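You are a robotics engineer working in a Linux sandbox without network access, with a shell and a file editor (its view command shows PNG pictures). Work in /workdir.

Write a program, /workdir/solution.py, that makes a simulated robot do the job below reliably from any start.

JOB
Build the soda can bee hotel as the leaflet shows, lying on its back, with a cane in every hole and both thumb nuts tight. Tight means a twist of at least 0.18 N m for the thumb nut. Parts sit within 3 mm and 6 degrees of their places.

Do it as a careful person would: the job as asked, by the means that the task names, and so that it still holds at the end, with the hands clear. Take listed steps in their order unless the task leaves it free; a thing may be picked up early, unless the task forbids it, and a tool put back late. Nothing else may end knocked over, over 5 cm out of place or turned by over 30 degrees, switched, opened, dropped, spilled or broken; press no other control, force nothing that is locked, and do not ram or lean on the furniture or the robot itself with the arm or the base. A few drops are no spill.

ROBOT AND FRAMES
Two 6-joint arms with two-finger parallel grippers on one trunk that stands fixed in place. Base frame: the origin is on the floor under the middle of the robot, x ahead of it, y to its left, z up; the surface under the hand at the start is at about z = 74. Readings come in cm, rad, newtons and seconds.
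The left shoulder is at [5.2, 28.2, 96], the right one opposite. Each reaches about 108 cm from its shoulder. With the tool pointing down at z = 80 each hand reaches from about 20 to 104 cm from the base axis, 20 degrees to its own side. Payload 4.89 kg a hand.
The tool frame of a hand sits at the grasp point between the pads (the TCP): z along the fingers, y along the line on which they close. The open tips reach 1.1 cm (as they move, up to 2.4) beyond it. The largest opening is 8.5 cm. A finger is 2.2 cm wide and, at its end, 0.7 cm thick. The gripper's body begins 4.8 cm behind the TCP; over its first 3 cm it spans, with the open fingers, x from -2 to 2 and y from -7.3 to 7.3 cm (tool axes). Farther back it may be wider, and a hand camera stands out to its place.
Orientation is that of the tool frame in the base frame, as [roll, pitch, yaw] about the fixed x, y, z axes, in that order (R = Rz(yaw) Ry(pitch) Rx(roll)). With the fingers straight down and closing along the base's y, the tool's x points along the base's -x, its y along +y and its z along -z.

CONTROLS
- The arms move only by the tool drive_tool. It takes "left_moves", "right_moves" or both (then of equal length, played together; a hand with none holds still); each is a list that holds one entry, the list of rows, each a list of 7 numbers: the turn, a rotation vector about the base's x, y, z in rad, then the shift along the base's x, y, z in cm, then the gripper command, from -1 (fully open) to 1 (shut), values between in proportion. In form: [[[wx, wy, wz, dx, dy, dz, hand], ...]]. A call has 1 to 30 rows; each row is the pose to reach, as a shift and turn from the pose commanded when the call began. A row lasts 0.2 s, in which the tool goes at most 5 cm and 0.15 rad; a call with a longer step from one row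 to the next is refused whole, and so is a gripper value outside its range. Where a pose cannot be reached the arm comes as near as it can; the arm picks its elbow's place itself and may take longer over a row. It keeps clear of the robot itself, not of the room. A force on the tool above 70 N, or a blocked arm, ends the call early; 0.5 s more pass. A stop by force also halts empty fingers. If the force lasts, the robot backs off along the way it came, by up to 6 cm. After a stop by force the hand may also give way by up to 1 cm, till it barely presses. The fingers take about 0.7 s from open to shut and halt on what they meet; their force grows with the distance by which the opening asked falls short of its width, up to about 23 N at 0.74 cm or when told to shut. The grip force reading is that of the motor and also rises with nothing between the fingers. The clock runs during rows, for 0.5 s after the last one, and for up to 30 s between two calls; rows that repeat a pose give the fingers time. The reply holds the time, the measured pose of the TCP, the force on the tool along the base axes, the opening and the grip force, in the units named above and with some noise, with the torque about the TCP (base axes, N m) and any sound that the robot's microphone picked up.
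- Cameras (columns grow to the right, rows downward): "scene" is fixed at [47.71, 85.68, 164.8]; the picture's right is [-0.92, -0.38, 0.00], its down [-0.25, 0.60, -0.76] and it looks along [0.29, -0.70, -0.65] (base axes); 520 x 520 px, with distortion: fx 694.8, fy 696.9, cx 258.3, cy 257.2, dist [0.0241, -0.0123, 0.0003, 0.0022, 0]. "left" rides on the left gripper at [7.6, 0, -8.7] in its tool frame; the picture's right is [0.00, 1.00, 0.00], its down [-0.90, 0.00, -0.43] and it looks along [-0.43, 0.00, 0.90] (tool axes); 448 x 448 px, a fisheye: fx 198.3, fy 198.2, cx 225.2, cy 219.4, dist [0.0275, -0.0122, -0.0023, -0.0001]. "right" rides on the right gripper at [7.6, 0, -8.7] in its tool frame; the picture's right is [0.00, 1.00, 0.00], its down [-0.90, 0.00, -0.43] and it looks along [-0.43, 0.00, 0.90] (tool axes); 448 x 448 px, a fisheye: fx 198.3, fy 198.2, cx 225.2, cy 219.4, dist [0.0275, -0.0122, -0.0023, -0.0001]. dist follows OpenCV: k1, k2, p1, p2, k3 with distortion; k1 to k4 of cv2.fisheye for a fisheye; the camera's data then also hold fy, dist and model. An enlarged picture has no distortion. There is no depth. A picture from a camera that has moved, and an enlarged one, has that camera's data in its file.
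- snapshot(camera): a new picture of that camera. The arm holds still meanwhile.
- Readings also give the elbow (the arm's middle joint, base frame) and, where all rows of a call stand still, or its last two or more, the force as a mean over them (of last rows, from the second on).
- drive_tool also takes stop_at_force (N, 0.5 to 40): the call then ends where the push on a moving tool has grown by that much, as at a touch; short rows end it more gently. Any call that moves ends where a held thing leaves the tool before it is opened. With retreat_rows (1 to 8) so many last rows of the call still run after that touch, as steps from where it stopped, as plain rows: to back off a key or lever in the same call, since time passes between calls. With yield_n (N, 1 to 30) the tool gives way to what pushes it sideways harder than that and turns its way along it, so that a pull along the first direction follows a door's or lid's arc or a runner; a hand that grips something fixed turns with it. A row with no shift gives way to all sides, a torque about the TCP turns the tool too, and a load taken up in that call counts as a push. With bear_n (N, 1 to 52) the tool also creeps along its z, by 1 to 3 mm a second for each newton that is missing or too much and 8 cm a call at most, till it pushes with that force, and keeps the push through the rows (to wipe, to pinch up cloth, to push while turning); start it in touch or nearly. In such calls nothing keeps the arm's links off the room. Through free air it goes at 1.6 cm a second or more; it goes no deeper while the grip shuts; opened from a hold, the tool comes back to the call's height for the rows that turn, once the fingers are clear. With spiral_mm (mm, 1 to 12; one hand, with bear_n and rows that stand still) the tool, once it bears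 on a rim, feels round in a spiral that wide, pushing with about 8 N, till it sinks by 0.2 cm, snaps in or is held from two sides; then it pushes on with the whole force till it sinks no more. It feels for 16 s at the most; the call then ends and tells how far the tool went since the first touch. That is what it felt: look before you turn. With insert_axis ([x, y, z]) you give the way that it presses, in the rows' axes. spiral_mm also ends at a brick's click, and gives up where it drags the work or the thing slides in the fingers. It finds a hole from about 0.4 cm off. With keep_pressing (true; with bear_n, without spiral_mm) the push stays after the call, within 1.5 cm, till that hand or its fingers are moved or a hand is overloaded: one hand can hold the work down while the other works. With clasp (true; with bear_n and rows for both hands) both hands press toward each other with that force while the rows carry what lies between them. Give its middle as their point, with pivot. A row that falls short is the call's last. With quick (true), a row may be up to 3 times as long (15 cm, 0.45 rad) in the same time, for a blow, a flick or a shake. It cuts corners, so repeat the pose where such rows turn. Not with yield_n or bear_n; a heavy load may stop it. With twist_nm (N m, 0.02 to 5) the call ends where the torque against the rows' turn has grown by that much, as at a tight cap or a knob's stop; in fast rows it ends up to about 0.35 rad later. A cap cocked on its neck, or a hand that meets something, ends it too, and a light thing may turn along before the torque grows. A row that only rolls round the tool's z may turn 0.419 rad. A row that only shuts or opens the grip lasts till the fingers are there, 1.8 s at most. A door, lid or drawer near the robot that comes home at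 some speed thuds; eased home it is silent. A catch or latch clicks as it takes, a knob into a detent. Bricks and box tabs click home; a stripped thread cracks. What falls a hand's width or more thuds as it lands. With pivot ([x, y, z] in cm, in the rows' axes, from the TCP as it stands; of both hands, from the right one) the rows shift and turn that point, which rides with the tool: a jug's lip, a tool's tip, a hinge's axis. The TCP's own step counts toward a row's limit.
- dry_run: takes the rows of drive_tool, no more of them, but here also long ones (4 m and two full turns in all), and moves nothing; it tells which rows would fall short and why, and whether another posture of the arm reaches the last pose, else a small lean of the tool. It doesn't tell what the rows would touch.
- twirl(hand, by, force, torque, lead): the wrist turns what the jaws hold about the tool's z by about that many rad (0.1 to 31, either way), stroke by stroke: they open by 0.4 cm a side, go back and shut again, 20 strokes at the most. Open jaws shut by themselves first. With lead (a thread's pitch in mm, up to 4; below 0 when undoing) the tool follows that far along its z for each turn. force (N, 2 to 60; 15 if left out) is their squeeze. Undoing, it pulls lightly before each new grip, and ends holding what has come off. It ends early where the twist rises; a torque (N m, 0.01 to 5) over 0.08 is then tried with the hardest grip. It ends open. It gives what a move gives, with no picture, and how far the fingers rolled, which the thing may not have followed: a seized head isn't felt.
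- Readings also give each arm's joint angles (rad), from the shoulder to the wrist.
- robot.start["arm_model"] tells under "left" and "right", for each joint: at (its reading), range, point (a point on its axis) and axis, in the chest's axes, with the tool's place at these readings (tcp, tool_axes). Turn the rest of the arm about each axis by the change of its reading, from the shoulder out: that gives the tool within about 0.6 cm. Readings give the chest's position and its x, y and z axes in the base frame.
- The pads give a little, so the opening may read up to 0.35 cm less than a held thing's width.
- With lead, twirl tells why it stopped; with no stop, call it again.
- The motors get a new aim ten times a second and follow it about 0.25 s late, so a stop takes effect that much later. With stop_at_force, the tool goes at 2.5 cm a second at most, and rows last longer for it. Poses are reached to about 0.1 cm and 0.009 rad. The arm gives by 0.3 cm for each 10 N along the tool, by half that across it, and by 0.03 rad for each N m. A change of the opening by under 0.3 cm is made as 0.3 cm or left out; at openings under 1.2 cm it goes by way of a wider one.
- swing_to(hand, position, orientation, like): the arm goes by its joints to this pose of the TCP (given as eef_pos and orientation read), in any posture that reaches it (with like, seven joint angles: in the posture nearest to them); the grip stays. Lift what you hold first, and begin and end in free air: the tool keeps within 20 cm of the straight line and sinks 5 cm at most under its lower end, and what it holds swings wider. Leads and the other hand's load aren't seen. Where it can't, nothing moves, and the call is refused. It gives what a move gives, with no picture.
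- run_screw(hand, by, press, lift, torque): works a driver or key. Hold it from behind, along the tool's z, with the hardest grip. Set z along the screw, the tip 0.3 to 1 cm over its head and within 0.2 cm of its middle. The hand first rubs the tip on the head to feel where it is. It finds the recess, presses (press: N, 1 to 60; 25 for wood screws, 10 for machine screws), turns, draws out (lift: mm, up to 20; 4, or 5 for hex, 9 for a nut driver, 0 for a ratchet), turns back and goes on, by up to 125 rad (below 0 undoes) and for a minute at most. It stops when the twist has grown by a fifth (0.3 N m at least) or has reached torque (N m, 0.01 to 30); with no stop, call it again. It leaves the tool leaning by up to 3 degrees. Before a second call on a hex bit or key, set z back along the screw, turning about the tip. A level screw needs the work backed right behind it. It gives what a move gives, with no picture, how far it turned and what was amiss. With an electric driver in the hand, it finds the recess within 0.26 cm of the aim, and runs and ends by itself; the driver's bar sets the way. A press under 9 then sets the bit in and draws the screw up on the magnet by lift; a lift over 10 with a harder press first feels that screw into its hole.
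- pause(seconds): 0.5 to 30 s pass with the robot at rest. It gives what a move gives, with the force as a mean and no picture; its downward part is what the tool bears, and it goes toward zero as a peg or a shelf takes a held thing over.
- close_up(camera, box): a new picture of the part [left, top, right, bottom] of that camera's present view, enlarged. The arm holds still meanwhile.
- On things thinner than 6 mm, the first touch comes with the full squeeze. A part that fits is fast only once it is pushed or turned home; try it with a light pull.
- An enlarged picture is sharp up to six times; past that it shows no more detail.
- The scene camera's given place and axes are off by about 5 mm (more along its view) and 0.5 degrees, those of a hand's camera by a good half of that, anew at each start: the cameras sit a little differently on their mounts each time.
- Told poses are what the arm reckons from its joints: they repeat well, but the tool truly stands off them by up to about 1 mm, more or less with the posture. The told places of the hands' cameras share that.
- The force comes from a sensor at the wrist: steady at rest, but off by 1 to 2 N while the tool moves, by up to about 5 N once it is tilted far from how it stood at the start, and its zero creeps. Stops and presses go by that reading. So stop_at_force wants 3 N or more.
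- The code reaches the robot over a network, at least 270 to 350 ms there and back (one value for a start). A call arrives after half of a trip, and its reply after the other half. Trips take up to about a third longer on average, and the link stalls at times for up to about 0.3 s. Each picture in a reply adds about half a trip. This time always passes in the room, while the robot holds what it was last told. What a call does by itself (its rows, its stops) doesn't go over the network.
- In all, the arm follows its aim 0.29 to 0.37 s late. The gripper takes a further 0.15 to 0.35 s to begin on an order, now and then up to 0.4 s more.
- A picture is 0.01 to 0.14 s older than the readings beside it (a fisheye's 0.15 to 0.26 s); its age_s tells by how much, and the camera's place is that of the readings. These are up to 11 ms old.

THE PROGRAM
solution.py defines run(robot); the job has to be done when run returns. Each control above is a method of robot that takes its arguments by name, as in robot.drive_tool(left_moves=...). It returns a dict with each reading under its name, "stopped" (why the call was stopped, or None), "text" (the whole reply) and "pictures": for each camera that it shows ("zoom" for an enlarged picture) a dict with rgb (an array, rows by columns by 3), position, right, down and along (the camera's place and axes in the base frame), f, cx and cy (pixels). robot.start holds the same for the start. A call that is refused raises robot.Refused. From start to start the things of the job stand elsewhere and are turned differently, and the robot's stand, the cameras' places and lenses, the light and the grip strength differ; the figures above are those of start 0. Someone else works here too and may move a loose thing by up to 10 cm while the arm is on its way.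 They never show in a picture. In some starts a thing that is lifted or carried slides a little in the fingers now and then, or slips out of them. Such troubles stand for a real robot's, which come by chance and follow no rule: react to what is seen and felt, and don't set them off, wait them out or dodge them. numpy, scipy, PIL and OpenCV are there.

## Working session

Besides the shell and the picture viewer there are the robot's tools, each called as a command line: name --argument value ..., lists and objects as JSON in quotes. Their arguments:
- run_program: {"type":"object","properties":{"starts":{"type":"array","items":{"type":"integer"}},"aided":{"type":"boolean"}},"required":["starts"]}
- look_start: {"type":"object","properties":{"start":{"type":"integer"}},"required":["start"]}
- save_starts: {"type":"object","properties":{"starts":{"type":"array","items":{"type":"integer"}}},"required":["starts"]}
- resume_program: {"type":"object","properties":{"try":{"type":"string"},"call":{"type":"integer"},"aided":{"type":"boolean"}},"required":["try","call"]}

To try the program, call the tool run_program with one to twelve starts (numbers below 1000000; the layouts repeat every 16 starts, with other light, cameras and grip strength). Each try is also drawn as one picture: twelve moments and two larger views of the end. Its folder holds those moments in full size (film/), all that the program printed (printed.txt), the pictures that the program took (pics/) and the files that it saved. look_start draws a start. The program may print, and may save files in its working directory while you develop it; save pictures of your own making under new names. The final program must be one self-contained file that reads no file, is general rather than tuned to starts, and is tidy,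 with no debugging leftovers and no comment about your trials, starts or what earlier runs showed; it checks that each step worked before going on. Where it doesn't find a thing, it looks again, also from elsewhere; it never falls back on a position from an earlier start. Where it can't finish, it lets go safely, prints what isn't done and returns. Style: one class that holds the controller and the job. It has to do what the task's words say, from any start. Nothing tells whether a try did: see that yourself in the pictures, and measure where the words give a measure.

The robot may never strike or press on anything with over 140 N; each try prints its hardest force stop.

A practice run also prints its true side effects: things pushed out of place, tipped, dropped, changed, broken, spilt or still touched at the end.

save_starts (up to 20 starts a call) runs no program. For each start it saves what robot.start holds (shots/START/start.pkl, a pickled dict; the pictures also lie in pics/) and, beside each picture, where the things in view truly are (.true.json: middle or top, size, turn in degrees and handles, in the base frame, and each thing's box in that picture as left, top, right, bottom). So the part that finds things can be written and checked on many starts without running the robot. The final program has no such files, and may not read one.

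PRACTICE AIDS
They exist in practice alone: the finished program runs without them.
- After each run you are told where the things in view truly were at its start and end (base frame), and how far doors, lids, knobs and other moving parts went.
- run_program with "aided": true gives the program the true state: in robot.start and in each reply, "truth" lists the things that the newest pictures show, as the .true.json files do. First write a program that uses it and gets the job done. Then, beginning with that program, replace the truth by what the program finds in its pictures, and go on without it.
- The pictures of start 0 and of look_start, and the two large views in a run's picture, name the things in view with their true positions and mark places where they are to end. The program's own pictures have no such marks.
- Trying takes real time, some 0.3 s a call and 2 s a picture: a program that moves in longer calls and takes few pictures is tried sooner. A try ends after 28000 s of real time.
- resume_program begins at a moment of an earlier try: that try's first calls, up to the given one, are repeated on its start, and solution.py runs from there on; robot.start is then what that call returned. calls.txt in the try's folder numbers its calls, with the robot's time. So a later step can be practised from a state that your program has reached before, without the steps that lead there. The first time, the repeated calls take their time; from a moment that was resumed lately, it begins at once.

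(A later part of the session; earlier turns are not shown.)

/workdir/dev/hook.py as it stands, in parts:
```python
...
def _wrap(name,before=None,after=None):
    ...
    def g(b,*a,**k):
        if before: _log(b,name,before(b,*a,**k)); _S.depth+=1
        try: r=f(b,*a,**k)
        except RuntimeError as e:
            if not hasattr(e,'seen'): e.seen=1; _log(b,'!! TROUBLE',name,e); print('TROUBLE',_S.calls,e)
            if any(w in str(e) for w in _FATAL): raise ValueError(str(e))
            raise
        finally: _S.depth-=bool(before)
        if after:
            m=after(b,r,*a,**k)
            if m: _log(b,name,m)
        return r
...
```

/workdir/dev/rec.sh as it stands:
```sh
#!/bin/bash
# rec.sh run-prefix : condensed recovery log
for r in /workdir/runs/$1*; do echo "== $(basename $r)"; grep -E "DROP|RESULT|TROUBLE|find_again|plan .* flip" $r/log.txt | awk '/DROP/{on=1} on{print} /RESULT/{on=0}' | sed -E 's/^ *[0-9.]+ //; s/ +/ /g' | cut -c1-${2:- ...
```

run_program --starts '[4,5,6,7,8,9,11,14]' --aided true

```text
start 4: the program ran to its end; ended at 1013 s after 461 calls; force stops 0; side effects: none; picture: runs/025_start4/film.png
truly, at the start (base frame, cm): back board middle [84.9, -5.1, 80.2], turned -89.0 degrees; lined can sleeve middle [70.7, 15.7, 78.2], turned -9.0 degrees; drilled face plate middle [73.0, -22.3, 74.6], turned 137.0 degrees; roof board middle [84.5, -25.7, 79.9], turned -95.0 degrees; roof board middle [89.5, -26.1, 79.9], turned -95.0 degrees; bamboo cane middle [79.3, 21.3, 79.7], turned -88.0 degrees; bamboo cane middle [79.5, 17.8, 79.7], turned -88.0 degrees; bamboo cane middle [79.6, 14.3, 79.7], turned -88.0 degrees; bamboo cane middle [79.8, 10.8, 79.7], turned -88.0 degrees; bamboo cane middle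 [83.4, 19.7, 79.7], turned -88.0 degrees; bamboo cane middle [83.5, 16.2, 79.7], turned -88.0 degrees; bamboo cane middle [83.7, 12.7, 79.7], turned -88.0 degrees; thumb nut middle [67.3, 0.9, 74.7], turned 101.0 degrees; thumb nut middle [62.8, -30.3, 74.7], turned -75.0 degrees; address label middle [69.5, -46.5, 81.5], turned -90.0 degrees; cane holder middle [81.5, 16.1, 75.5], turned -88.0 degrees
truly, at the end (base frame, cm): back board middle [80.1, -8.3, 80.2], turned -84.0 degrees; lined can sleeve middle [76.1, -8.8, 79.7], turned 11.0 degrees; drilled face plate middle [76.2, -8.7, 84.6], turned 96.0 degrees; roof board middle [84.6, -12.9, 77.3], turned -123.0 degrees; roof board middle [82.7, -3.6, 80.9], turned 141.0 degrees; bamboo cane middle [79.3, 21.3, 79.7], turned -88.0 degrees; bamboo cane middle [79.5, 17.8, 79.7], turned -88.0 degrees; bamboo cane middle [79.6, 14.3, 79.7], turned -88.0 degrees; bamboo cane middle [79.8, 10.8, 79.7], turned -88.0 degrees; bamboo cane middle [83.4, 19.7, 79.7], turned -88.0 degrees; bamboo cane middle [83.5, 16.2, 79.7], turned -88.0 degrees; bamboo cane middle [83.7, 12.7, 79.7], turned -88.0 degrees; thumb nut middle [76.7, -13.5, 85.9], turned -11.0 degrees; thumb nut middle [62.8, -30.3, 74.7], turned -75.0 degrees; address label middle [69.5, -46.5, 81.5], turned -90.0 degrees; label feeder middle [72.1, -46.5, 77.7], turned -90.0 degrees
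TROUBLE 42 the can sleeve is not where it was
the can sleeve is not where it was
TROUBLE 99 the face plate has slipped out
the face plate has slipped out
TROUBLE 136 the face plate has slipped out
the face plate has slipped out
TROUBLE 198 the thumb nut has slipped out
the thumb nut has slipped out
TROUBLE 233 the thumb nut has slipped out
the thumb nut has slipped out
thumb nut tightened to 0.33 N m
TROUBLE 324 the roof board has slipped out
the roof board has slipped out
TROUBLE 393 the way to the roof board's seat is blocked
the way to the roof board's seat is blocked
TROUBLE 420 the roof board lies where the fingers cannot take it
the roof board lies where the fingers cannot take it
TROUBLE 440 the roof board lies where the fingers cannot take it
the roof board lies where the fingers cannot take it
TROUBLE 460 the roof board lies where the fingers cannot take it
the roof board lies where the fingers cannot take it
the bee hotel is built
done 5 cpu 99

start 5: the program ran to its end; ended at 1209 s after 505 calls; force stops 0; side effects: none; picture: runs/025_start5/film.png
truly, at the start (base frame, cm): back board middle [84.6, -3.9, 80.2], turned -96.0 degrees; lined can sleeve middle [70.7, 12.3, 78.2], turned -60.0 degrees; drilled face plate middle [68.7, -27.3, 74.6], turned -24.0 degrees; roof board middle [82.1, -25.4, 79.9], turned -77.0 degrees; roof board middle [86.9, -24.2, 79.9], turned -77.0 degrees; bamboo cane middle [83.6, 23.0, 79.7], turned -79.0 degrees; bamboo cane middle [84.3, 19.6, 79.7], turned -79.0 degrees; bamboo cane middle [85.0, 16.1, 79.7], turned -79.0 degrees; bamboo cane middle [85.7, 12.7, 79.7], turned -79.0 degrees; bamboo cane middle [87.9, 22.1, 79.7], turned -79.0 degrees; bamboo cane middle [88.6, 18.6,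 79.7], turned -79.0 degrees; bamboo cane middle [89.3, 15.2, 79.7], turned -79.0 degrees; thumb nut middle [64.2, -11.9, 74.7], turned 145.0 degrees; thumb nut middle [63.3, -4.2, 74.7], turned -25.0 degrees; address label middle [69.5, -46.5, 81.5], turned -90.0 degrees; cane holder middle [86.6, 18.2, 75.5], turned -79.0 degrees
truly, at the end (base frame, cm): back board middle [75.5, -2.6, 80.2], turned -95.0 degrees; lined can sleeve middle [68.3, -1.5, 80.2], turned -37.0 degrees; drilled face plate middle [68.9, -13.7, 76.1], turned 32.0 degrees; roof board middle [82.1, -25.5, 79.9], turned -78.0 degrees; roof board middle [76.8, -2.3, 79.3], turned 162.0 degrees; bamboo cane middle [83.6, 23.0, 79.7], turned -79.0 degrees; bamboo cane middle [84.3, 19.6, 79.7], turned -79.0 degrees; bamboo cane middle [85.0, 16.1, 79.7], turned -79.0 degrees; bamboo cane middle [85.7, 12.7, 79.7], turned -79.0 degrees; bamboo cane middle [87.9, 22.1, 79.7], turned -79.0 degrees; bamboo cane middle [88.6, 18.6, 79.7], turned -79.0 degrees; bamboo cane middle [89.3, 15.2, 79.7], turned -79.0 degrees; thumb nut middle [71.9, 2.5, 85.9], turned 138.0 degrees; thumb nut middle [63.3, -4.2, 74.7], turned -25.0 degrees; address label middle [69.5, -46.5, 81.5], turned -90.0 degrees; label feeder middle [72.1, -46.5, 77.7], turned -90.0 degrees
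TROUBLE 44 the can sleeve is not where it was
the can sleeve is not where it was
TROUBLE 100 the face plate has slipped out
the face plate has slipped out
TROUBLE 128 the way to the face plate is blocked
the way to the face plate is blocked
TROUBLE 156 the way to the face plate is blocked
the way to the face plate is blocked
TROUBLE 184 the way to the face plate is blocked
the way to the face plate is blocked
TROUBLE 200 the thumb nut has slipped out
the thumb nut has slipped out
TROUBLE 233 the thumb nut has slipped out
the thumb nut has slipped out
thumb nut tightened to 0.45 N m
TROUBLE 335 the roof board has slipped out
the roof board has slipped out
TROUBLE 359 the roof board is not where it was
the roof board is not where it was
TROUBLE 386 the roof board is not where it was
the roof board is not where it was
TROUBLE 413 the roof board is not where it was
the roof board is not where it was
TROUBLE 431 the roof board has slipped out
the roof board has slipped out
TROUBLE 467 the way to the roof board's seat is blocked
the way to the roof board's seat is blocked
TROUBLE 483 the way to the roof board's seat is blocked
the way to the roof board's seat is blocked
TROUBLE 499 the way to the roof board's seat is blocked
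the way to the roof board's seat is blocked
the bee hotel is built
done 5 cpu 111

start 6: the program ran to its end; ended at 1562 s after 671 calls; force stops 0; side effects: hotel roof1 on the floor; picture: runs/025_start6/film.png
truly, at the start (base frame, cm): back board middle [84.5, -0.1, 80.2], turned -93.0 degrees; lined can sleeve middle [72.2, 19.0, 78.2], turned 143.0 degrees; drilled face plate middle [76.7, -18.1, 74.6], turned -99.0 degrees; roof board middle [88.1, -23.4, 79.9], turned -81.0 degrees; roof board middle [93.1, -22.7, 79.9], turned -81.0 degrees; bamboo cane middle [83.2, 27.0, 79.7], turned -97.0 degrees; bamboo cane middle [82.8, 23.5, 79.7], turned -97.0 degrees; bamboo cane middle [82.3, 20.1, 79.7], turned -97.0 degrees; bamboo cane middle [81.9, 16.6, 79.7], turned -97.0 degrees; bamboo cane middle [87.0, 24.8, 79.7], turned -97.0 degrees; bamboo cane middle [86.5, 21.3, 79.7], turned -97.0 degrees; bamboo cane middle [86.1, 17.8, 79.7], turned -97.0 degrees; thumb nut middle [74.0, -29.1, 74.7], turned -57.0 degrees; thumb nut middle [68.2, -6.6, 74.7], turned 11.0 degrees; address label middle [74.5, -41.5, 81.5], turned -90.0 degrees; label feeder middle [77.1, -41.5, 77.7], turned -90.0 degrees
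truly, at the end (base frame, cm): back board middle [77.2, -4.1, 80.2], turned -91.0 degrees; lined can sleeve middle [73.2, -4.0, 79.7], turned 86.0 degrees; drilled face plate middle [73.2, -4.1, 84.6], turned -91.0 degrees; roof board middle [88.8, -9.9, 74.4], turned 39.0 degrees; roof board middle [42.0, 50.0, 0.4], turned 132.0 degrees; bamboo cane middle [83.2, 27.0, 79.7], turned -97.0 degrees; bamboo cane middle [82.8, 23.5, 79.7], turned -97.0 degrees; bamboo cane middle [82.3, 20.1, 79.7], turned -97.0 degrees; bamboo cane middle [81.9, 16.6, 79.7], turned -97.0 degrees; bamboo cane middle [87.0, 24.8, 79.7], turned -97.0 degrees; bamboo cane middle [86.5, 21.3, 79.7], turned -97.0 degrees; bamboo cane middle [86.1, 17.8, 79.7], turned -97.0 degrees; thumb nut middle [74.0, -29.1, 74.7], turned -57.0 degrees; thumb nut middle [73.3, 0.8, 85.9], turned -6.0 degrees; address label middle [74.5, -41.5, 81.5], turned -90.0 degrees; label feeder middle [77.1, -41.5, 77.7], turned -90.0 degrees
TROUBLE 52 the can sleeve has slipped out
the can sleeve has slipped out
TROUBLE 86 the face plate has slipped out
the face plate has slipped out
TROUBLE 123 the way to the face plate's seat is blocked
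the way to the face plate's seat is blocked
TROUBLE 212 cannot find the face plate
cannot find the face plate
TROUBLE 278 the back board is not where it was
the back board is not where it was
TROUBLE 296 the thumb nut has slipped out
the thumb nut has slipped out
TROUBLE 332 the way to the thumb nut's seat is blocked
the way to the thumb nut's seat is blocked
thumb nut tightened to 0.37 N m
TROUBLE 451 the roof board has slipped out
the roof board has slipped out
TROUBLE 498 cannot find the roof board
cannot find the roof board
TROUBLE 552 cannot find the roof board
cannot find the roof board
TROUBLE 594 cannot find the roof board
cannot find the roof board
TROUBLE 610 the roof board has slipped out
the roof board has slipped out
TROUBLE 630 the roof board lies where the fingers cannot take it
the roof board lies where the fingers cannot take it
TROUBLE 650 the roof board lies where the fingers cannot take it
the roof board lies where the fingers cannot take it
TROUBLE 670 the roof board lies where the fingers cannot take it
the roof board lies where the fingers cannot take it
the bee hotel is built
done 5 cpu 189

start 7: the program ran to its end; ended at 1640 s after 712 calls; force stops 0; side effects: none; picture: runs/025_start7/film.png
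truly, at the start (base frame, cm): back board middle [84.1, 1.3, 80.2], turned -93.0 degrees; lined can sleeve middle [67.0, 10.2, 78.2], turned -103.0 degrees; drilled face plate middle [73.4, -16.7, 74.6], turned -85.0 degrees; roof board middle [83.2, -20.4, 79.9], turned -70.0 degrees; roof board middle [87.9, -18.6, 79.9], turned -70.0 degrees; bamboo cane middle [75.0, 26.6, 79.7], turned -69.0 degrees; bamboo cane middle [76.2, 23.3, 79.7], turned -69.0 degrees; bamboo cane middle [77.5, 20.0, 79.7], turned -69.0 degrees; bamboo cane middle [78.7, 16.8, 79.7], turned -69.0 degrees; bamboo cane middle [79.3, 26.4, 79.7], turned -69.0 degrees; bamboo cane middle [80.6, 23.1, 79.7], turned -69.0 degrees; bamboo cane middle [81.9, 19.8, 79.7], turned -69.0 degrees; thumb nut middle [64.9, -26.5, 74.7], turned -98.0 degrees; thumb nut middle [67.2, 0.0, 74.7], turned -158.0 degrees; address label middle [69.5, -41.5, 81.5], turned -90.0 degrees; label feeder middle [72.1, -41.5, 77.7], turned -90.0 degrees
truly, at the end (base frame, cm): back board middle [78.3, -4.5, 80.2], turned -93.0 degrees; lined can sleeve middle [74.3, -4.3, 79.7], turned -75.0 degrees; drilled face plate middle [74.3, -4.2, 84.6], turned -93.0 degrees; roof board middle [89.2, -11.6, 76.2], turned -32.0 degrees; roof board middle [81.7, -0.3, 80.9], turned -48.0 degrees; bamboo cane middle [75.0, 26.6, 79.7], turned -69.0 degrees; bamboo cane middle [76.2, 23.3, 79.7], turned -69.0 degrees; bamboo cane middle [77.5, 20.0, 79.7], turned -69.0 degrees; bamboo cane middle [78.7, 16.8, 79.7], turned -69.0 degrees; bamboo cane middle [79.3, 26.4, 79.7], turned -69.0 degrees; bamboo cane middle [80.6, 23.1, 79.7], turned -69.0 degrees; bamboo cane middle [81.9, 19.8, 79.7], turned -69.0 degrees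; thumb nut middle [73.6, -4.4, 85.9], turned -82.0 degrees; thumb nut middle [67.2, 0.0, 74.7], turned -158.0 degrees; address label middle [69.5, -41.5, 81.5], turned -90.0 degrees; label feeder middle [72.1, -41.5, 77.7], turned -90.0 degrees
TROUBLE 49 the can sleeve has slipped out
the can sleeve has slipped out
TROUBLE 112 the face plate has slipped out
the face plate has slipped out
TROUBLE 149 the face plate has slipped out
the face plate has slipped out
TROUBLE 221 the thumb nut has slipped out
the thumb nut has slipped out
TROUBLE 325 cannot find the thumb nut
cannot find the thumb nut
TROUBLE 427 cannot find the thumb nut
cannot find the thumb nut
TROUBLE 529 cannot find the thumb nut
cannot find the thumb nut
TROUBLE 545 the roof board has slipped out
the roof board has slipped out
TROUBLE 623 the roof board has slipped out
the roof board has slipped out
TROUBLE 650 the roof board lies where the fingers cannot take it
the roof board lies where the fingers cannot take it
TROUBLE 684 the roof board lies where the fingers cannot take it
the roof board lies where the fingers cannot take it
TROUBLE 711 the roof board lies where the fingers cannot take it
the roof board lies where the fingers cannot take it
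the bee hotel is built
done 5 cpu 167

start 8: the program ran to its end; ended at 1154 s after 513 calls; force stops 0; side effects: none; picture: runs/025_start8/film.png
truly, at the start (base frame, cm): back board middle [85.4, -2.8, 80.2], turned -89.0 degrees; lined can sleeve middle [71.2, -7.1, 78.2], turned -94.0 degrees; drilled face plate middle [71.5, -20.9, 74.6], turned 38.0 degrees; roof board middle [84.5, -25.6, 79.9], turned -107.0 degrees; roof board middle [89.3, -27.0, 79.9], turned -107.0 degrees; bamboo cane middle [85.2, 20.6, 79.7], turned -88.0 degrees; bamboo cane middle [85.3, 17.1, 79.7], turned -88.0 degrees; bamboo cane middle [85.4, 13.6, 79.7], turned -88.0 degrees; bamboo cane middle [85.6, 10.1, 79.7], turned -88.0 degrees; bamboo cane middle [89.2, 19.0, 79.7], turned -88.0 degrees; bamboo cane middle [89.4, 15.5, 79.7], turned -88.0 degrees; bamboo cane middle [89.5, 12.0, 79.7], turned -88.0 degrees; thumb nut middle [61.7, -15.2, 74.7], turned -90.0 degrees; thumb nut middle [79.6, -36.6, 74.7], turned 163.0 degrees; address label middle [69.5, -46.5, 81.5], turned -90.0 degrees; label feeder middle [72.1, -46.5, 77.7], turned -90.0 degrees
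truly, at the end (base frame, cm): back board middle [79.0, -6.9, 80.2], turned -94.0 degrees; lined can sleeve middle [75.0, -6.6, 79.7], turned -128.0 degrees; drilled face plate middle [75.0, -6.5, 84.6], turned 86.0 degrees; roof board middle [81.7, -11.5, 80.9], turned -139.0 degrees; roof board middle [92.4, -7.1, 77.7], turned 88.0 degrees; bamboo cane middle [85.2, 20.6, 79.7], turned -88.0 degrees; bamboo cane middle [85.3, 17.1, 79.7], turned -88.0 degrees; bamboo cane middle [85.4, 13.6, 79.7], turned -88.0 degrees; bamboo cane middle [85.6, 10.1, 79.7], turned -88.0 degrees; bamboo cane middle [89.2, 19.0, 79.7], turned -88.0 degrees; bamboo cane middle [89.4, 15.5, 79.7], turned -88.0 degrees; bamboo cane middle [89.5, 12.0, 79.7], turned -88.0 degrees; thumb nut middle [74.6, -11.3, 85.9], turned -177.0 degrees; thumb nut middle [79.6, -36.6, 74.7], turned 163.0 degrees; address label middle [69.5, -46.5, 81.5], turned -90.0 degrees; label feeder middle [72.1, -46.5, 77.7], turned -90.0 degrees
TROUBLE 52 the can sleeve has slipped out
the can sleeve has slipped out
TROUBLE 116 the way to the face plate's seat is blocked
the way to the face plate's seat is blocked
TROUBLE 153 the way to the face plate's seat is blocked
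the way to the face plate's seat is blocked
TROUBLE 189 the thumb nut has slipped out
the thumb nut has slipped out
TROUBLE 224 the thumb nut has slipped out
the thumb nut has slipped out
TROUBLE 250 the thumb nut is not where it was
the thumb nut is not where it was
thumb nut tightened to 0.35 N m
TROUBLE 344 the roof board has slipped out
the roof board has slipped out
TROUBLE 369 the way to the roof board is blocked
the way to the roof board is blocked
TROUBLE 394 the roof board is not where it was
the roof board is not where it was
TROUBLE 421 the way to the roof board is blocked
the way to the roof board is blocked
TROUBLE 439 the roof board has slipped out
the roof board has slipped out
the bee hotel is built
done 5 cpu 112

start 9: the program ran to its end; ended at 909 s after 418 calls; force stops 0; side effects: none; picture: runs/025_start9/film.png
truly, at the start (base frame, cm): back board middle [73.3, -2.0, 80.2], turned 26.0 degrees; lined can sleeve middle [63.0, -16.6, 78.2], turned -26.0 degrees; drilled face plate middle [88.4, -27.8, 74.6], turned 120.0 degrees; roof board middle [92.6, -18.7, 79.9], turned -32.0 degrees; roof board middle [95.3, -14.5, 79.9], turned -32.0 degrees; bamboo cane middle [58.0, 19.4, 79.7], turned -43.0 degrees; bamboo cane middle [60.6, 17.0, 79.7], turned -43.0 degrees; bamboo cane middle [63.2, 14.6, 79.7], turned -43.0 degrees; bamboo cane middle [65.7, 12.2, 79.7], turned -43.0 degrees; bamboo cane middle [62.0, 21.1, 79.7], turned -43.0 degrees; bamboo cane middle [64.6, 18.7, 79.7], turned -43.0 degrees; bamboo cane middle [67.2, 16.4, 79.7], turned -43.0 degrees; thumb nut middle [75.5, -21.3, 74.7], turned -124.0 degrees; thumb nut middle [80.8, -32.9, 74.7], turned 141.0 degrees; cane holder middle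 [63.2, 17.3, 75.5], turned -43.0 degrees
truly, at the end (base frame, cm): 
TROUBLE 42 the can sleeve is not where it was
the can sleeve is not where it was
TROUBLE 104 the face plate has slipped out
the face plate has slipped out
TROUBLE 139 the face plate has slipped out
the face plate has slipped out
TROUBLE 195 the thumb nut has slipped out
the thumb nut has slipped out
TROUBLE 230 the thumb nut has slipped out
the thumb nut has slipped out
TROUBLE 252 the thumb nut lies where the fingers cannot take it
the thumb nut lies where the fingers cannot take it
TROUBLE 272 the thumb nut lies where the fingers cannot take it
the thumb nut lies where the fingers cannot take it
TROUBLE 288 the roof board has slipped out
the roof board has slipped out
TROUBLE 308 the roof board lies where the fingers cannot take it
the roof board lies where the fingers cannot take it
TROUBLE 328 the roof board lies where the fingers cannot take it
the roof board lies where the fingers cannot take it
TROUBLE 348 the roof board lies where the fingers cannot take it
the roof board lies where the fingers cannot take it
TROUBLE 364 the roof board has slipped out
the roof board has slipped out
the bee hotel is built
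done 5 cpu 101

start 11: the program ran to its end; ended at 1318 s after 635 calls; force stops 0; side effects: none; picture: runs/025_start11/film.png
truly, at the start (base frame, cm): back board middle [84.6, 8.8, 80.2], turned -87.0 degrees; lined can sleeve middle [67.4, 10.6, 78.2], turned 41.0 degrees; drilled face plate middle [73.8, -14.7, 74.6], turned 23.0 degrees; roof board middle [86.2, -13.4, 79.9], turned -82.0 degrees; roof board middle [91.2, -12.7, 79.9], turned -82.0 degrees; bamboo cane middle [83.4, 33.7, 79.7], turned -86.0 degrees; bamboo cane middle [83.6, 30.2, 79.7], turned -86.0 degrees; bamboo cane middle [83.9, 26.7, 79.7], turned -86.0 degrees; bamboo cane middle [84.2, 23.2, 79.7], turned -86.0 degrees; bamboo cane middle [87.5, 32.2, 79.7], turned -86.0 degrees; bamboo cane middle [87.8, 28.8, 79.7], turned -86.0 degrees; bamboo cane middle [88.0, 25.3, 79.7], turned -86.0 degrees; thumb nut middle [68.0, -26.3, 74.7], turned -98.0 degrees; thumb nut middle [66.0, -1.2, 74.7], turned -94.0 degrees; address label middle [69.5, -36.5, 81.5], turned -90.0 degrees; label feeder middle [72.1, -36.5, 77.7], turned -90.0 degrees
truly, at the end (base frame, cm): back board middle [74.5, 1.5, 80.2], turned -78.0 degrees; lined can sleeve middle [70.6, 0.6, 79.7], turned 20.0 degrees; drilled face plate middle [70.6, 0.7, 84.6], turned -78.0 degrees; roof board middle [78.4, -2.2, 80.9], turned -123.0 degrees; roof board middle [76.6, 6.5, 80.9], turned 147.0 degrees; bamboo cane middle [83.4, 33.7, 79.7], turned -86.0 degrees; bamboo cane middle [83.6, 30.2, 79.7], turned -86.0 degrees; bamboo cane middle [83.9, 26.7, 79.7], turned -86.0 degrees; bamboo cane middle [84.2, 23.2, 79.7], turned -86.0 degrees; bamboo cane middle [87.5, 32.2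, 79.7], turned -86.0 degrees; bamboo cane middle [87.8, 28.8, 79.7], turned -86.0 degrees; bamboo cane middle [88.0, 25.3, 79.7], turned -86.0 degrees; thumb nut middle [68.0, -26.3, 74.7], turned -98.0 degrees; thumb nut middle [71.6, -4.0, 85.9], turned -55.0 degrees; address label middle [69.5, -36.5, 81.5], turned -90.0 degrees; label feeder middle [72.1, -36.5, 77.7], turned -90.0 degrees
TROUBLE 52 the can sleeve has slipped out
the can sleeve has slipped out
TROUBLE 157 the face plate has slipped out
the face plate has slipped out
TROUBLE 189 the face plate has slipped out
the face plate has slipped out
TROUBLE 251 the thumb nut has slipped out
the thumb nut has slipped out
TROUBLE 274 the thumb nut lies where the fingers cannot take it
the thumb nut lies where the fingers cannot take it
TROUBLE 294 the thumb nut lies where the fingers cannot take it
the thumb nut lies where the fingers cannot take it
TROUBLE 486 the thumb nut does not tighten
the thumb nut does not tighten
TROUBLE 516 the roof board has slipped out
the roof board has slipped out
TROUBLE 582 the roof board has slipped out
the roof board has slipped out
the bee hotel is built
done 5 cpu 104

start 14: the program ran to its end; ended at 1106 s after 497 calls; force stops 0; side effects: none; picture: runs/025_start14/film.png
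truly, at the start (base frame, cm): back board middle [81.0, 1.9, 80.2], turned -93.0 degrees; lined can sleeve middle [65.3, 2.8, 78.2], turned 114.0 degrees; drilled face plate middle [73.3, -19.6, 74.6], turned -83.0 degrees; roof board middle [82.4, -17.1, 79.9], turned -88.0 degrees; roof board middle [87.4, -17.0, 79.9], turned -88.0 degrees; bamboo cane middle [75.1, 28.2, 79.7], turned -114.0 degrees; bamboo cane middle [73.6, 25.0, 79.7], turned -114.0 degrees; bamboo cane middle [72.2, 21.8, 79.7], turned -114.0 degrees; bamboo cane middle [70.8, 18.6, 79.7], turned -114.0 degrees; bamboo cane middle [78.0, 24.9, 79.7], turned -114.0 degrees; bamboo cane middle [76.6, 21.7, 79.7], turned -114.0 degrees; bamboo cane middle [75.2, 18.5, 79.7], turned -114.0 degrees; thumb nut middle [65.2, -12.2, 74.7], turned -169.0 degrees; thumb nut middle [67.1, -5.1, 74.7], turned 53.0 degrees; cane holder middle [74.8, 22.6, 75.5], turned -114.0 degrees; address label middle [69.5, -41.5, 81.5], turned -90.0 degrees
truly, at the end (base frame, cm): back board middle [78.1, -0.5, 80.2], turned -62.0 degrees; lined can sleeve middle [74.5, -2.4, 79.7], turned 157.0 degrees; drilled face plate middle [74.5, -2.3, 84.6], turned -62.0 degrees; roof board middle [82.8, -3.0, 80.9], turned -107.0 degrees; roof board middle [77.0, -18.1, 75.7], turned -178.0 degrees; bamboo cane middle [75.1, 28.2, 79.7], turned -114.0 degrees; bamboo cane middle [73.6, 25.0, 79.7], turned -114.0 degrees; bamboo cane middle [72.2, 21.8, 79.7], turned -114.0 degrees; bamboo cane middle [70.8, 18.6, 79.7], turned -114.0 degrees; bamboo cane middle [78.0, 24.9, 79.7], turned -114.0 degrees; bamboo cane middle [76.6, 21.7, 79.7], turned -114.0 degrees; bamboo cane middle [75.2, 18.5, 79.7], turned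 -114.0 degrees; thumb nut middle [72.3, 1.9, 85.9], turned -153.0 degrees; thumb nut middle [67.1, -5.1, 74.7], turned 53.0 degrees; address label middle [69.5, -41.5, 81.5], turned -90.0 degrees; label feeder middle [72.1, -41.5, 77.7], turned -90.0 degrees
TROUBLE 54 the way to the can sleeve's seat is blocked
the way to the can sleeve's seat is blocked
TROUBLE 88 the way to the face plate's seat is blocked
the way to the face plate's seat is blocked
TROUBLE 125 the way to the face plate's seat is blocked
the way to the face plate's seat is blocked
TROUBLE 159 the thumb nut has slipped out
the thumb nut has slipped out
TROUBLE 195 the way to the thumb nut's seat is blocked
the way to the thumb nut's seat is blocked
thumb nut tightened to 0.32 N m
TROUBLE 314 the roof board has slipped out
the roof board has slipped out
TROUBLE 338 the roof board is not where it was
the roof board is not where it was
TROUBLE 364 the roof board is not where it was
the roof board is not where it was
TROUBLE 390 the roof board is not where it was
the roof board is not where it was
TROUBLE 399 the roof board is not where it was
the roof board is not where it was
the bee hotel is built
done 5 cpu 105
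```

```bash
cd /workdir && dev/rec.sh 025 128 | sed -E 's/ err\[[^]]*\]//; s/toolz//; s/!! TROUBLE/!!/; s/find_again/found/; s/thumb nut/nut/g; s/roof board/roof/g; s/face plate/plate/g; s/can sleeve/can/g' | awk '{k=$0; sub(/^c[0-9]+ /,"",k); if(!(k in seen)||/RESULT|DROP/) print; seen[k]=1}' | head -220
```

```text
== 025_start11
c48 DROP can [80.6 8.6 96.0]
c52 !! set_in the can has slipped out
c86 found False None at[0.0 0.0 -69.7] axis[0.00 0.00 1.00] tilt0
c105 found True None at[78.8 9.1 80.6] axis[0.00 0.00 1.00] tilt0
c105 plan can right cost 0.2 lean 11 at[0.0 0.3 8.3] flip False [0.07 0.19 -0.98]
c144 RESULT can ok 1
c153 DROP plate [78.9 2.0 90.5]
c157 !! set_in the plate has slipped out
c179 found True None at[79.8 -3.6 75.6] axis[0.01 -0.17 0.99] tilt10
c179 plan plate left cost 1.5 lean -11 at[-0.3 0.0 2.4] flip False [-0.01 -0.03 -1.00]
c187 DROP plate [79.8 -3.5 80.5]
c189 !! fit_part the plate has slipped out
c212 found True None at[79.9 -3.3 75.6] axis[0.01 -0.17 0.99] tilt10
c212 plan plate left cost 1.5 lean -11 at[-0.3 0.0 2.4] flip False [-0.02 -0.03 -1.00]
c238 RESULT plate ok 2
c247 DROP nut [66.0 -1.1 90.6]
c251 !! set_in the nut has slipped out
c274 found True None at[69.3 -1.9 74.4] axis[0.02 0.02 -1.00] 
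c274 plan nut right cost 186.0 lean -0 at[0.0 0.0 2.9] flip False [-0.02 -0.02 1.00]
c274 !! take the nut lies where the fingers cannot take it
c294 found True None at[69.3 -1.9 74.5] axis[0.01 -0.02 -1.00] 
c294 plan nut right cost 183.7 lean -0 at[0.0 0.0 2.9] flip False [-0.01 0.02 1.00]
c314 found True None at[69.3 -1.9 74.5] axis[0.00 0.00 1.00] 
c314 plan nut left cost 0.7 lean -0 at[0.0 0.0 2.9] flip False [0.00 0.00 -1.00]
c486 !! screw the nut does not tighten
c486 RESULT nut FAILED 4
c512 DROP roof [79.4 2.9 98.1]
c516 !! set_in the roof has slipped out
c536 found True None at[80.5 -3.1 79.1] axis[-0.22 0.27 0.94] tilt20
c536 plan roof left cost 0.9 lean -6 at[0.2 0.0 9.8] flip False [0.14 -0.33 -0.93]
c566 RESULT roof ok 1
c578 DROP roof [86.3 -13.7 96.6]
c602 found True None at[86.4 -13.4 79.8] axis[0.00 0.00 1.00] tilt0
c602 plan roof right cost 0.4 lean 6 at[-0.2 0.0 9.8] flip False [-0.01 0.10 -1.00]
c632 RESULT roof ok 1
== 025_start14
c52 DROP can [76.9 2.0 96.2]
c54 !! set_in the way to the can's seat is blocked
c73 found True back board at[76.9 2.2 79.7] axis[-0.00 -0.00 1.00] tilt0
c73 RESULT can ok 1
c86 DROP plate [77.0 2.6 90.4]
c88 !! set_in the way to the plate's seat is blocked
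c110 found True None at[76.9 2.1 84.6] axis[0.00 0.00 -1.00] tilt0
c110 plan plate right cost 1.1 lean 6 at[0.1 -0.0 2.3] flip True [0.01 0.10 -0.99]
c123 DROP plate [77.1 1.9 90.2]
c146 found True back board at[76.9 2.1 84.6] axis[-0.00 -0.00 1.00] tilt0
c146 RESULT plate ok 2
c155 DROP nut [77.1 6.9 90.5]
c181 found True None at[76.2 5.7 86.1] axis[0.00 0.00 1.00] tilt0
c181 plan nut left cost 1.3 lean -0 at[0.0 0.0 2.9] flip False [0.00 0.00 -1.00]
c193 DROP nut [77.3 6.8 90.5]
c195 !! set_in the way to the nut's seat is blocked
c217 found True back board at[77.2 6.9 86.7] axis[0.00 -0.00 1.00] tilt0
c217 plan nut left cost 0.0 lean -0 at[0.0 0.0 2.9] flip False [-0.00 0.00 -1.00]
c288 RESULT nut ok 2
c310 DROP roof [81.2 -2.1 98.1]
c334 found True None at[80.2 -16.9 78.7] axis[0.03 -1.00 -0.00] tilt90
c334 plan roof right cost 15.7 lean 23 at[-0.7 0.0 9.9] flip False [-0.20 0.92 -0.35]
c338 !! take the roof is not where it was
c360 found True None at[80.2 -16.9 78.6] axis[0.03 -1.00 -0.00] tilt90
c360 plan roof right cost 15.8 lean 23 at[-0.7 0.0 9.9] flip False [-0.20 0.92 -0.35]
c386 found True None at[80.2 -16.9 78.7] axis[0.03 -1.00 -0.01] tilt90
c386 plan roof right cost 15.5 lean 23 at[-0.7 0.0 9.9] flip False [-0.19 0.92 -0.35]
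c390 RESULT roof FAILED 4
== 025_start4
c95 DROP plate [76.8 -13.4 90.5]
c122 found True None at[74.8 -19.4 74.6] axis[0.00 0.00 1.00] tilt0
c122 plan plate left cost 0.8 lean 17 at[0.4 -0.0 2.4] flip False [0.17 -0.24 -0.96]
c132 DROP plate [78.7 -9.6 90.4]
c159 found True None at[75.3 -15.9 75.5] axis[-0.21 -0.19 0.96] tilt16
c159 plan plate left cost 0.8 lean 17 at[-0.4 0.0 2.4] flip False [0.37 -0.06 -0.93]
c184 RESULT plate ok 2
c194 DROP nut [67.3 0.8 90.5]
c219 found True None at[67.3 0.8 74.9] axis[0.00 0.00 1.00] tilt0
c219 plan nut right cost 0.9 lean -0 at[0.0 0.0 2.9] flip False [0.00 0.00 -1.00]
c229 DROP nut [80.9 -10.0 90.5]
c255 found True None at[79.6 -9.2 86.3] axis[-0.31 0.17 0.94] tilt21
c255 plan nut right cost 1.4 lean -0 at[0.0 0.0 2.9] flip False [0.31 -0.17 -0.94]
c299 RESULT nut ok 2
c320 DROP roof [89.4 -26.2 97.7]
c344 found True None at[89.4 -26.2 79.8] axis[0.00 0.00 1.00] tilt0
c344 plan roof right cost 0.5 lean -0 at[0.0 0.0 9.7] flip False [-0.00 -0.00 -1.00]
c374 RESULT roof ok 1
c391 DROP roof [83.4 -13.7 96.9]
c393 !! set_in the way to the roof's seat is blocked
c420 found True None at[84.5 -13.0 77.3] axis[0.81 -0.51 -0.27] tilt75
c420 plan roof right cost 100.9 lean 6 at[-0.2 0.0 9.8] flip True [0.86 -0.43 -0.26]
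c420 !! take the roof lies where the fingers cannot take it
c440 found True None at[84.5 -13.0 77.3] axis[0.82 -0.51 -0.27] tilt75
c460 plan roof right cost 100.9 lean 6 at[0.2 -0.0 9.8] flip True [0.86 -0.43 -0.26]
c460 RESULT roof FAILED 4
== 025_start5
c96 DROP plate [79.0 -6.9 90.4]
c122 found True None at[78.2 -11.3 79.9] axis[0.05 0.92 -0.40] tilt67
c122 plan plate right cost 19.5 lean 23 at[-0.5 0.0 2.5] flip True [-0.11 0.71 -0.70]
c128 !! take the way to the plate is blocked
c150 found True None at[78.2 -11.3 79.9] axis[0.05 0.92 -0.39] tilt67
c150 plan plate right cost 18.8 lean 23 at[-0.5 0.0 2.5] flip True [-0.11 0.71 -0.69]
c178 found True None at[78.1 -11.3 79.9] axis[0.05 0.92 -0.40] tilt67
c178 plan plate right cost 17.6 lean 23 at[-0.5 0.0 2.5] flip True [-0.11 0.71 -0.70]
c184 RESULT plate FAILED 4
c196 DROP nut [64.1 -11.9 89.3]
c223 found True None at[64.1 -11.8 74.9] axis[0.00 0.00 1.00] tilt0
c223 plan nut left cost 0.1 lean -0 at[0.0 0.0 2.9] flip False [0.00 0.00 -1.00]
c231 DROP nut [64.0 -11.9 80.1]
c233 !! fit_part the nut has slipped out
c309 RESULT nut ok 2
c331 DROP roof [81.7 -5.0 97.9]
c355 found True None at[78.4 -3.6 80.8] axis[0.36 0.93 -0.00] tilt90
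c355 plan roof left cost 6.4 lean 29 at[-0.9 0.0 9.9] flip False [-0.02 -0.93 -0.36]
c382 found True None at[78.1 -3.4 80.8] axis[0.35 0.94 -0.00] tilt90
c382 plan roof left cost 6.4 lean 29 at[0.9 -0.0 9.9] flip False [-0.01 -0.93 -0.36]
c409 found True None at[78.0 -3.3 80.8] axis[0.34 0.94 -0.00] tilt90
c409 plan roof left cost 6.5 lean 29 at[-0.9 0.0 9.9] flip False [0.00 -0.93 -0.36]
c413 RESULT roof FAILED 4
c427 DROP roof [82.1 -25.4 96.6]
c451 found True None at[82.1 -25.5 79.8] axis[0.00 0.00 1.00] tilt0
c451 plan roof right cost 0.3 lean 6 at[0.2 -0.0 9.8] flip False [0.02 -0.10 -1.00]
c499 RESULT roof FAILED 4
== 025_start6
c48 DROP can [80.4 0.1 96.1]
c72 found True back board at[80.5 0.1 79.7] axis[-0.00 0.00 1.00] tilt0
c72 RESULT can ok 1
c82 DROP plate [78.9 -7.4 90.3]
c108 found True None at[75.2 -15.8 74.6] axis[0.00 0.00 1.00] tilt0
c108 plan plate left cost 1.0 lean 11 at[0.3 -0.0 2.4] flip False [0.04 -0.19 -0.98]
c121 DROP plate [80.4 0.2 90.3]
c152 found False None at[0.0 0.0 -73.4] axis[0.00 0.00 1.00] tilt9
c212 !! recover cannot find the plate
c266 found True None at[80.3 0.1 86.2] axis[-0.08 -0.13 0.99] tilt9
c266 plan plate left cost 1.1 lean 11 at[-0.3 0.0 2.4] flip False [0.07 -0.07 -1.00]
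c278 !! set_in the back board is not where it was
c278 RESULT plate FAILED 4
c292 DROP nut [80.6 4.9 90.6]
c318 found True None at[77.8 2.5 86.0] axis[0.00 0.00 1.00] tilt1
c318 plan nut left cost 0.0 lean -0 at[0.0 0.0 2.9] flip False [0.00 0.00 -1.00]
c330 DROP nut [80.2 4.9 90.5]
c354 found True back board at[80.4 4.8 86.7] axis[0.00 -0.00 1.00] tilt0
c425 RESULT nut ok 2
c447 DROP roof [80.2 1.2 98.0]
c464 found False None at[0.0 0.0 -68.6] axis[0.00 0.00 1.00] tilt90
c498 !! recover cannot find the roof
c594 RESULT roof FAILED 4
c606 DROP roof [85.1 -18.3 97.9]
c630 found True None at[88.8 -9.8 74.3] axis[-0.63 0.78 0.01] tilt90
c630 plan roof right cost 102.1 lean 29 at[0.9 -0.0 9.9] flip False [0.92 -0.38 -0.01]
c650 found True None at[88.8 -9.8 74.3] axis[0.63 -0.78 -0.01] tilt90
c650 plan roof right cost 102.1 lean 29 at[0.9 -0.0 9.9] flip True [0.92 -0.38 -0.01]
c670 plan roof right cost 102.2 lean 29 at[-0.9 0.0 9.9] flip True [0.92 -0.38 -0.01]
c670 RESULT roof FAILED 4
== 025_start7
c47 DROP can [66.9 10.0 85.3]
c49 !! fit_part the can has slipped out
c70 found True None at[66.4 10.0 78.3] axis[0.00 0.00 1.00] tilt0
c70 plan can right cost 0.0 lean 6 at[-0.1 -0.1 8.2] flip False [0.09 0.05 -1.00]
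c98 RESULT can ok 1
c108 DROP plate [75.8 -10.1 90.5]
c135 found True None at[73.9 -16.3 74.6] axis[0.00 0.00 1.00] tilt0
c135 plan plate left cost 3.0 lean 23 at[0.5 -0.0 2.5] flip False [0.03 -0.39 -0.92]
c145 DROP plate [73.8 -15.7 90.5]
c172 plan plate left cost 2.2 lean 23 at[0.5 -0.0 2.5] flip False [0.04 -0.39 -0.92]
c197 RESULT plate ok 2
c217 DROP nut [75.1 0.8 90.5]
c256 found False None at[0.0 0.0 -73.1] axis[0.00 0.00 1.00] tilt0
c325 !! recover cannot find the nut
c529 RESULT nut FAILED 4
c541 DROP roof [82.3 -0.0 97.9]
c564 found True None at[83.2 2.5 79.4] axis[-0.00 0.00 -1.00] tilt0
c564 plan back board right cost 0.0 lean 6 at[0.1 11.3 10.8] flip False [0.08 0.06 -1.00]
c575 plan roof left cost 0.0 lean 6 at[-0.2 0.0 9.8] flip True [0.07 -0.07 -1.00]
c607 RESULT roof ok 1
c619 DROP roof [82.4 -16.4 97.9]
c650 found True None at[89.1 -11.8 75.9] axis[0.51 0.81 -0.28] tilt110
c650 plan roof right cost 100.8 lean 6 at[0.2 -0.0 9.8] flip True [0.59 0.76 -0.28]
c684 found True None at[89.1 -11.8 75.9] axis[-0.51 -0.81 0.28] tilt110
c684 plan roof right cost 100.8 lean 6 at[0.2 -0.0 9.8] flip False [0.59 0.76 -0.28]
c711 RESULT roof FAILED 4
== 025_start8
c48 DROP can [71.0 -6.9 95.0]
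c73 found True None at[71.2 -7.0 78.3] axis[0.00 0.00 1.00] tilt0
c73 plan can left cost 0.0 lean 6 at[-0.1 0.1 8.2] flip False [0.09 -0.05 -1.00]
c101 RESULT can ok 1
c114 DROP plate [81.4 -3.2 90.4]
c138 found True None at[81.3 -2.9 84.7] axis[-0.02 -0.00 -1.00] tilt0
c138 plan plate left cost 1.0 lean 11 at[-0.3 0.0 2.4] flip True [-0.01 -0.20 -0.98]
c151 DROP plate [81.2 -2.7 90.4]
c176 found True back board at[81.3 -2.8 84.6] axis[0.00 0.00 1.00] tilt0
c176 RESULT plate ok 2
c185 DROP nut [62.9 -14.7 90.6]
c211 found True None at[61.5 -15.1 74.9] axis[0.00 0.00 1.00] tilt0
c220 DROP nut [62.8 -14.6 90.8]
c246 found True None at[61.3 -15.0 74.9] axis[0.00 0.00 1.00] tilt0
c250 !! take the nut is not where it was
c272 found True None at[68.0 -9.2 74.9] axis[0.00 0.00 1.00] tilt0
c319 RESULT nut ok 3
c340 DROP roof [83.9 -8.2 97.9]
c364 found True None at[92.2 -7.0 77.4] axis[0.81 -0.02 -0.59] tilt126
c364 plan roof right cost 16.1 lean -34 at[2.8 0.0 9.3] flip True [0.65 -0.58 -0.49]
c369 !! take the way to the roof is blocked
c391 found True None at[92.2 -7.1 77.4] axis[0.81 -0.02 -0.59] tilt126
c391 plan roof right cost 17.7 lean -34 at[2.8 0.0 9.3] flip True [0.65 -0.58 -0.49]
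c416 found True None at[92.2 -7.1 77.5] axis[0.80 -0.02 -0.60] tilt127
c416 plan roof right cost 12.4 lean -34 at[2.8 0.0 9.3] flip True [0.64 -0.58 -0.50]
c421 RESULT roof FAILED 4
c435 DROP roof [81.0 -12.8 98.1]
c459 found False None at[0.0 0.0 -68.6] axis[0.00 0.00 1.00] tilt0
c479 found True None at[80.1 -12.8 82.3] axis[0.00 0.00 1.00] tilt0
c479 plan roof right cost 0.1 lean 6 at[0.2 -0.0 9.8] flip False [0.08 0.06 -1.00]
c510 RESULT roof ok 1
== 025_start9
c100 DROP plate [78.0 -10.8 90.4]
c126 found True None at[80.6 -14.6 74.6] axis[0.00 0.00 -1.00] tilt0
c126 plan plate right cost 0.7 lean 6 at[0.1 -0.0 2.3] flip True [0.10 -0.02 -1.00]
c135 DROP plate [80.4 -14.6 88.9]
c161 found True None at[80.5 -14.5 74.6] axis[0.00 0.00 1.00] tilt0
c161 plan plate right cost 0.9 lean -6 at[-0.1 0.0 2.3] flip False [-0.10 0.02 -1.00]
c182 RESULT plate ok 2
c191 DROP nut [70.6 -7.7 90.6]
c217 found True None at[71.5 -8.9 86.3] axis[0.12 -0.40 0.91] tilt23
```

```bash
cd /workdir; grep -n -A14 "c355 .*find_again" runs/025_start5/log.txt | cut -c1-190; grep -A8 "c334 .*find_again" runs/025_start14/log.txt | cut -c1-190; grep -A9 "c364 .*find_again" runs/025_start8/log.txt | cut -c1-190;  grep -A9 "c122 .*find_again" runs/025_start5/log.txt | cut -c1-190; grep -A16 "c266 .*find_again" runs/025_start6/log.txt | cut -c1-190
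```

```text
351: 852.1 c355   find_again True None at[78.4 -3.6 80.8] axis[0.36 0.93 -0.00] err[-0.03 0.05 -0.08] tilt90
352- 852.1 c355  fit_part == roof board
353- 852.1 c355   plan roof board left cost 6.4 lean 29 at[-0.9 0.0 9.9] flip False toolz[-0.02 -0.93 -0.36]
354- 852.1 c355   take 
355- 863.1 c358    fit roof board  1.00 d[0.02 -0.31 0.00] r[0.1 -0.8 -0.1] err[-0.01 -0.26 -0.08] tilt90 p 357
356- 867.5 c359    move l at[76.10 1.94 88.34] F[2.4 0.1 3.1] Mz0.04 gap2.56 q6 0.89 off[1.16 -0.34 1.41] 0.4deg stopped in row 15 (left hand): the force on the to
357- 867.5 c359    !! TROUBLE take the roof board is not where it was
358- 867.5 c359  recover 
359- 869.1 c360   jaws 3.6 l at[76.14 1.91 88.52] F[0.9 -0.5 7.5] Mz0.08 gap3.51 q6 0.90 f0.1
360- 871.4 c361   move l at[76.10 1.95 92.26] F[0.1 0.5 1.8] Mz0.04 gap3.51 q6 0.89 off[-0.04 0.04 -0.26] 0.1deg 
361- 871.4 c361   survey 
362- 894.5 c375   fit back board  0.71 d[-0.27 0.22 -0.01] r[-0.0 0.0 0.8] err[-0.13 0.08 -0.02] tilt0 p 363 364 366
363- 894.5 c375   fit roof rack  0.75 d[-0.02 0.00 -0.06] r[-0.0 -0.0 -0.0]  p 363 364 366
364- 894.5 c375   fit cane holder  0.87 d[-0.01 -0.00 -0.01] r[0.0 -0.0 -0.3]  p 363 364 366
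365- 894.5 c375   fit face plate  0.49 d[-0.08 0.09 -0.00] r[-0.0 -0.0 1.0] err[-0.05 -0.38 -1.52] tilt14 p 363 364 366
 718.9 c334   find_again True None at[80.2 -16.9 78.7] axis[0.03 -1.00 -0.00] err[0.06 0.08 -0.05] tilt90
 718.9 c334  fit_part == roof board
 718.9 c334   plan roof board right cost 15.7 lean 23 at[-0.7 0.0 9.9] flip False toolz[-0.20 0.92 -0.35]
 718.9 c334   take 
 730.1 c337    fit roof board  0.95 d[-0.00 -0.05 -0.00] r[0.1 0.4 0.7] err[0.06 0.04 -0.05] tilt90 p 336
 734.2 c338    move r at[83.28 -21.39 87.25] F[-4.0 -0.9 2.5] Mz-0.58 gap2.62 q6 1.16 off[-0.62 -0.05 1.20] 0.4deg stopped in row 14 (right hand): the force on the t
 734.2 c338    !! TROUBLE take the roof board is not where it was
 734.2 c338  recover 
 735.5 c339   jaws 3.6 r at[83.14 -21.37 87.27] F[-3.8 -0.6 4.1] Mz-0.55 gap3.64 q6 1.16 f0.0
 814.0 c364   find_again True None at[92.2 -7.0 77.4] axis[0.81 -0.02 -0.59] err[-0.07 0.06 -0.05] tilt126
 814.0 c364  fit_part == roof board
 814.0 c364   plan roof board right cost 16.1 lean -34 at[2.8 0.0 9.3] flip True toolz[0.65 -0.58 -0.49]
 814.0 c364   take 
 820.0 c366    fit roof board  0.99 d[0.03 -0.02 -0.01] r[0.1 -0.1 -0.1] err[-0.03 0.05 -0.06] tilt126 p 365
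 826.6 c367    move r at[85.66 -3.76 84.39] F[0.1 2.2 -2.7] Mz-0.21 gap2.55 q6 -0.97 off[0.25 0.20 1.86] 1.5deg 
 826.6 c368    fit roof board  0.93 d[-0.08 0.01 -0.17] r[-0.6 -1.5 0.2] err[-0.01 0.05 -0.13] tilt125 p 367
 829.2 c369    move r at[85.31 -3.69 85.31] F[0.3 2.9 -3.4] Mz-0.27 gap2.55 q6 -0.96 off[-3.75 0.41 5.83] 1.4deg stopped in row 2 (right hand): the arm was blocked
 829.2 c369    !! TROUBLE take the way to the roof board is blocked
 829.2 c369  recover 
 275.9 c122   find_again True None at[78.2 -11.3 79.9] axis[0.05 0.92 -0.40] err[-0.04 0.02 -0.03] tilt67
 275.9 c122  fit_part == face plate
 275.9 c122   plan face plate right cost 19.5 lean 23 at[-0.5 0.0 2.5] flip True toolz[-0.11 0.71 -0.70]
 275.9 c122   take 
 287.1 c125    fit face plate  0.65 d[0.00 0.04 -0.02] r[0.0 0.1 0.1] err[-0.04 0.10 -0.06] tilt67 p 124
 290.9 c126    move r at[80.87 -13.32 88.24] F[-2.0 1.3 1.1] Mz-0.20 gap8.04 q6 1.82 off[-0.01 -0.04 -0.04] 0.2deg 
 290.9 c127    fit face plate  0.67 d[0.02 -0.02 0.00] r[-0.0 0.1 -0.1] err[-0.01 0.07 -0.06] tilt67 p 126
 295.4 c128    move r at[79.37 -13.00 84.17] F[-2.3 1.3 1.5] Mz-0.21 gap8.04 q6 1.81 off[1.07 -0.26 3.14] 0.9deg stopped in row 15 (right hand): the force on the t
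 295.4 c128    !! TROUBLE take the way to the face plate is blocked
 295.4 c128  recover 
 638.0 c266   find_again True None at[80.3 0.1 86.2] axis[-0.08 -0.13 0.99] err[-0.07 -0.05 -0.13] tilt9
 638.0 c266  fit_part == face plate
 638.0 c266   plan face plate left cost 1.1 lean 11 at[-0.3 0.0 2.4] flip False toolz[0.07 -0.07 -1.00]
 638.0 c266   take 
 646.6 c269    fit face plate  0.95 d[0.02 -0.04 -0.02] r[-0.1 -0.2 -0.0] err[-0.05 -0.09 -0.16] tilt9 p 268
 649.3 c270    move l at[79.98 0.06 90.77] F[-0.1 0.1 0.4] Mz0.02 gap8.04 q6 -1.27 off[-0.01 0.00 0.02] 0.4deg 
 649.3 c271    fit face plate  0.93 d[0.02 0.00 0.01] r[-0.1 -0.2 0.1] err[-0.03 -0.09 -0.14] tilt9 p 270
 652.9 c272    move l at[80.21 0.06 87.92] F[-1.0 0.7 0.2] Mz0.02 gap8.04 q6 -1.26 off[-0.02 0.01 -0.01] 0.2deg 
 654.5 c273    jaws 4.8 l at[80.21 0.07 87.93] F[-0.6 0.2 0.8] Mz0.01 gap6.00 q6 -1.26 f36.1
 656.7 c275   fit face plate held 0.91 d[-0.03 0.04 -0.04] r[-0.0 0.3 -0.0] err[0.00 0.04 -0.10] tilt9 p 274
 656.7 c275   fit face plate held 0.90 d[-0.03 0.04 -0.04] r[-0.1 0.3 -0.0] err[0.00 0.04 -0.11] tilt9 p 274
 656.7 c275   set_in 
 659.4 c278    fit face plate held 0.91 d[-0.02 0.02 -0.06] r[-0.1 0.4 -0.1] err[-0.01 -0.06 -0.13] tilt0 p 276 277
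 659.4 c278    fit face plate held 0.92 d[-0.02 0.00 -0.07] r[-0.2 0.4 -0.1] err[-0.01 -0.08 -0.15] tilt0 p 276 277
 659.4 c278    fit back board  0.23 d[0.28 -0.34 0.01] r[-0.0 0.0 0.8] err[0.84 0.31 -2.12] tilt9 p 276 277
 659.4 c278    !! TROUBLE set_in the back board is not where it was
 659.4 c278  RESULT face plate FAILED 4
```

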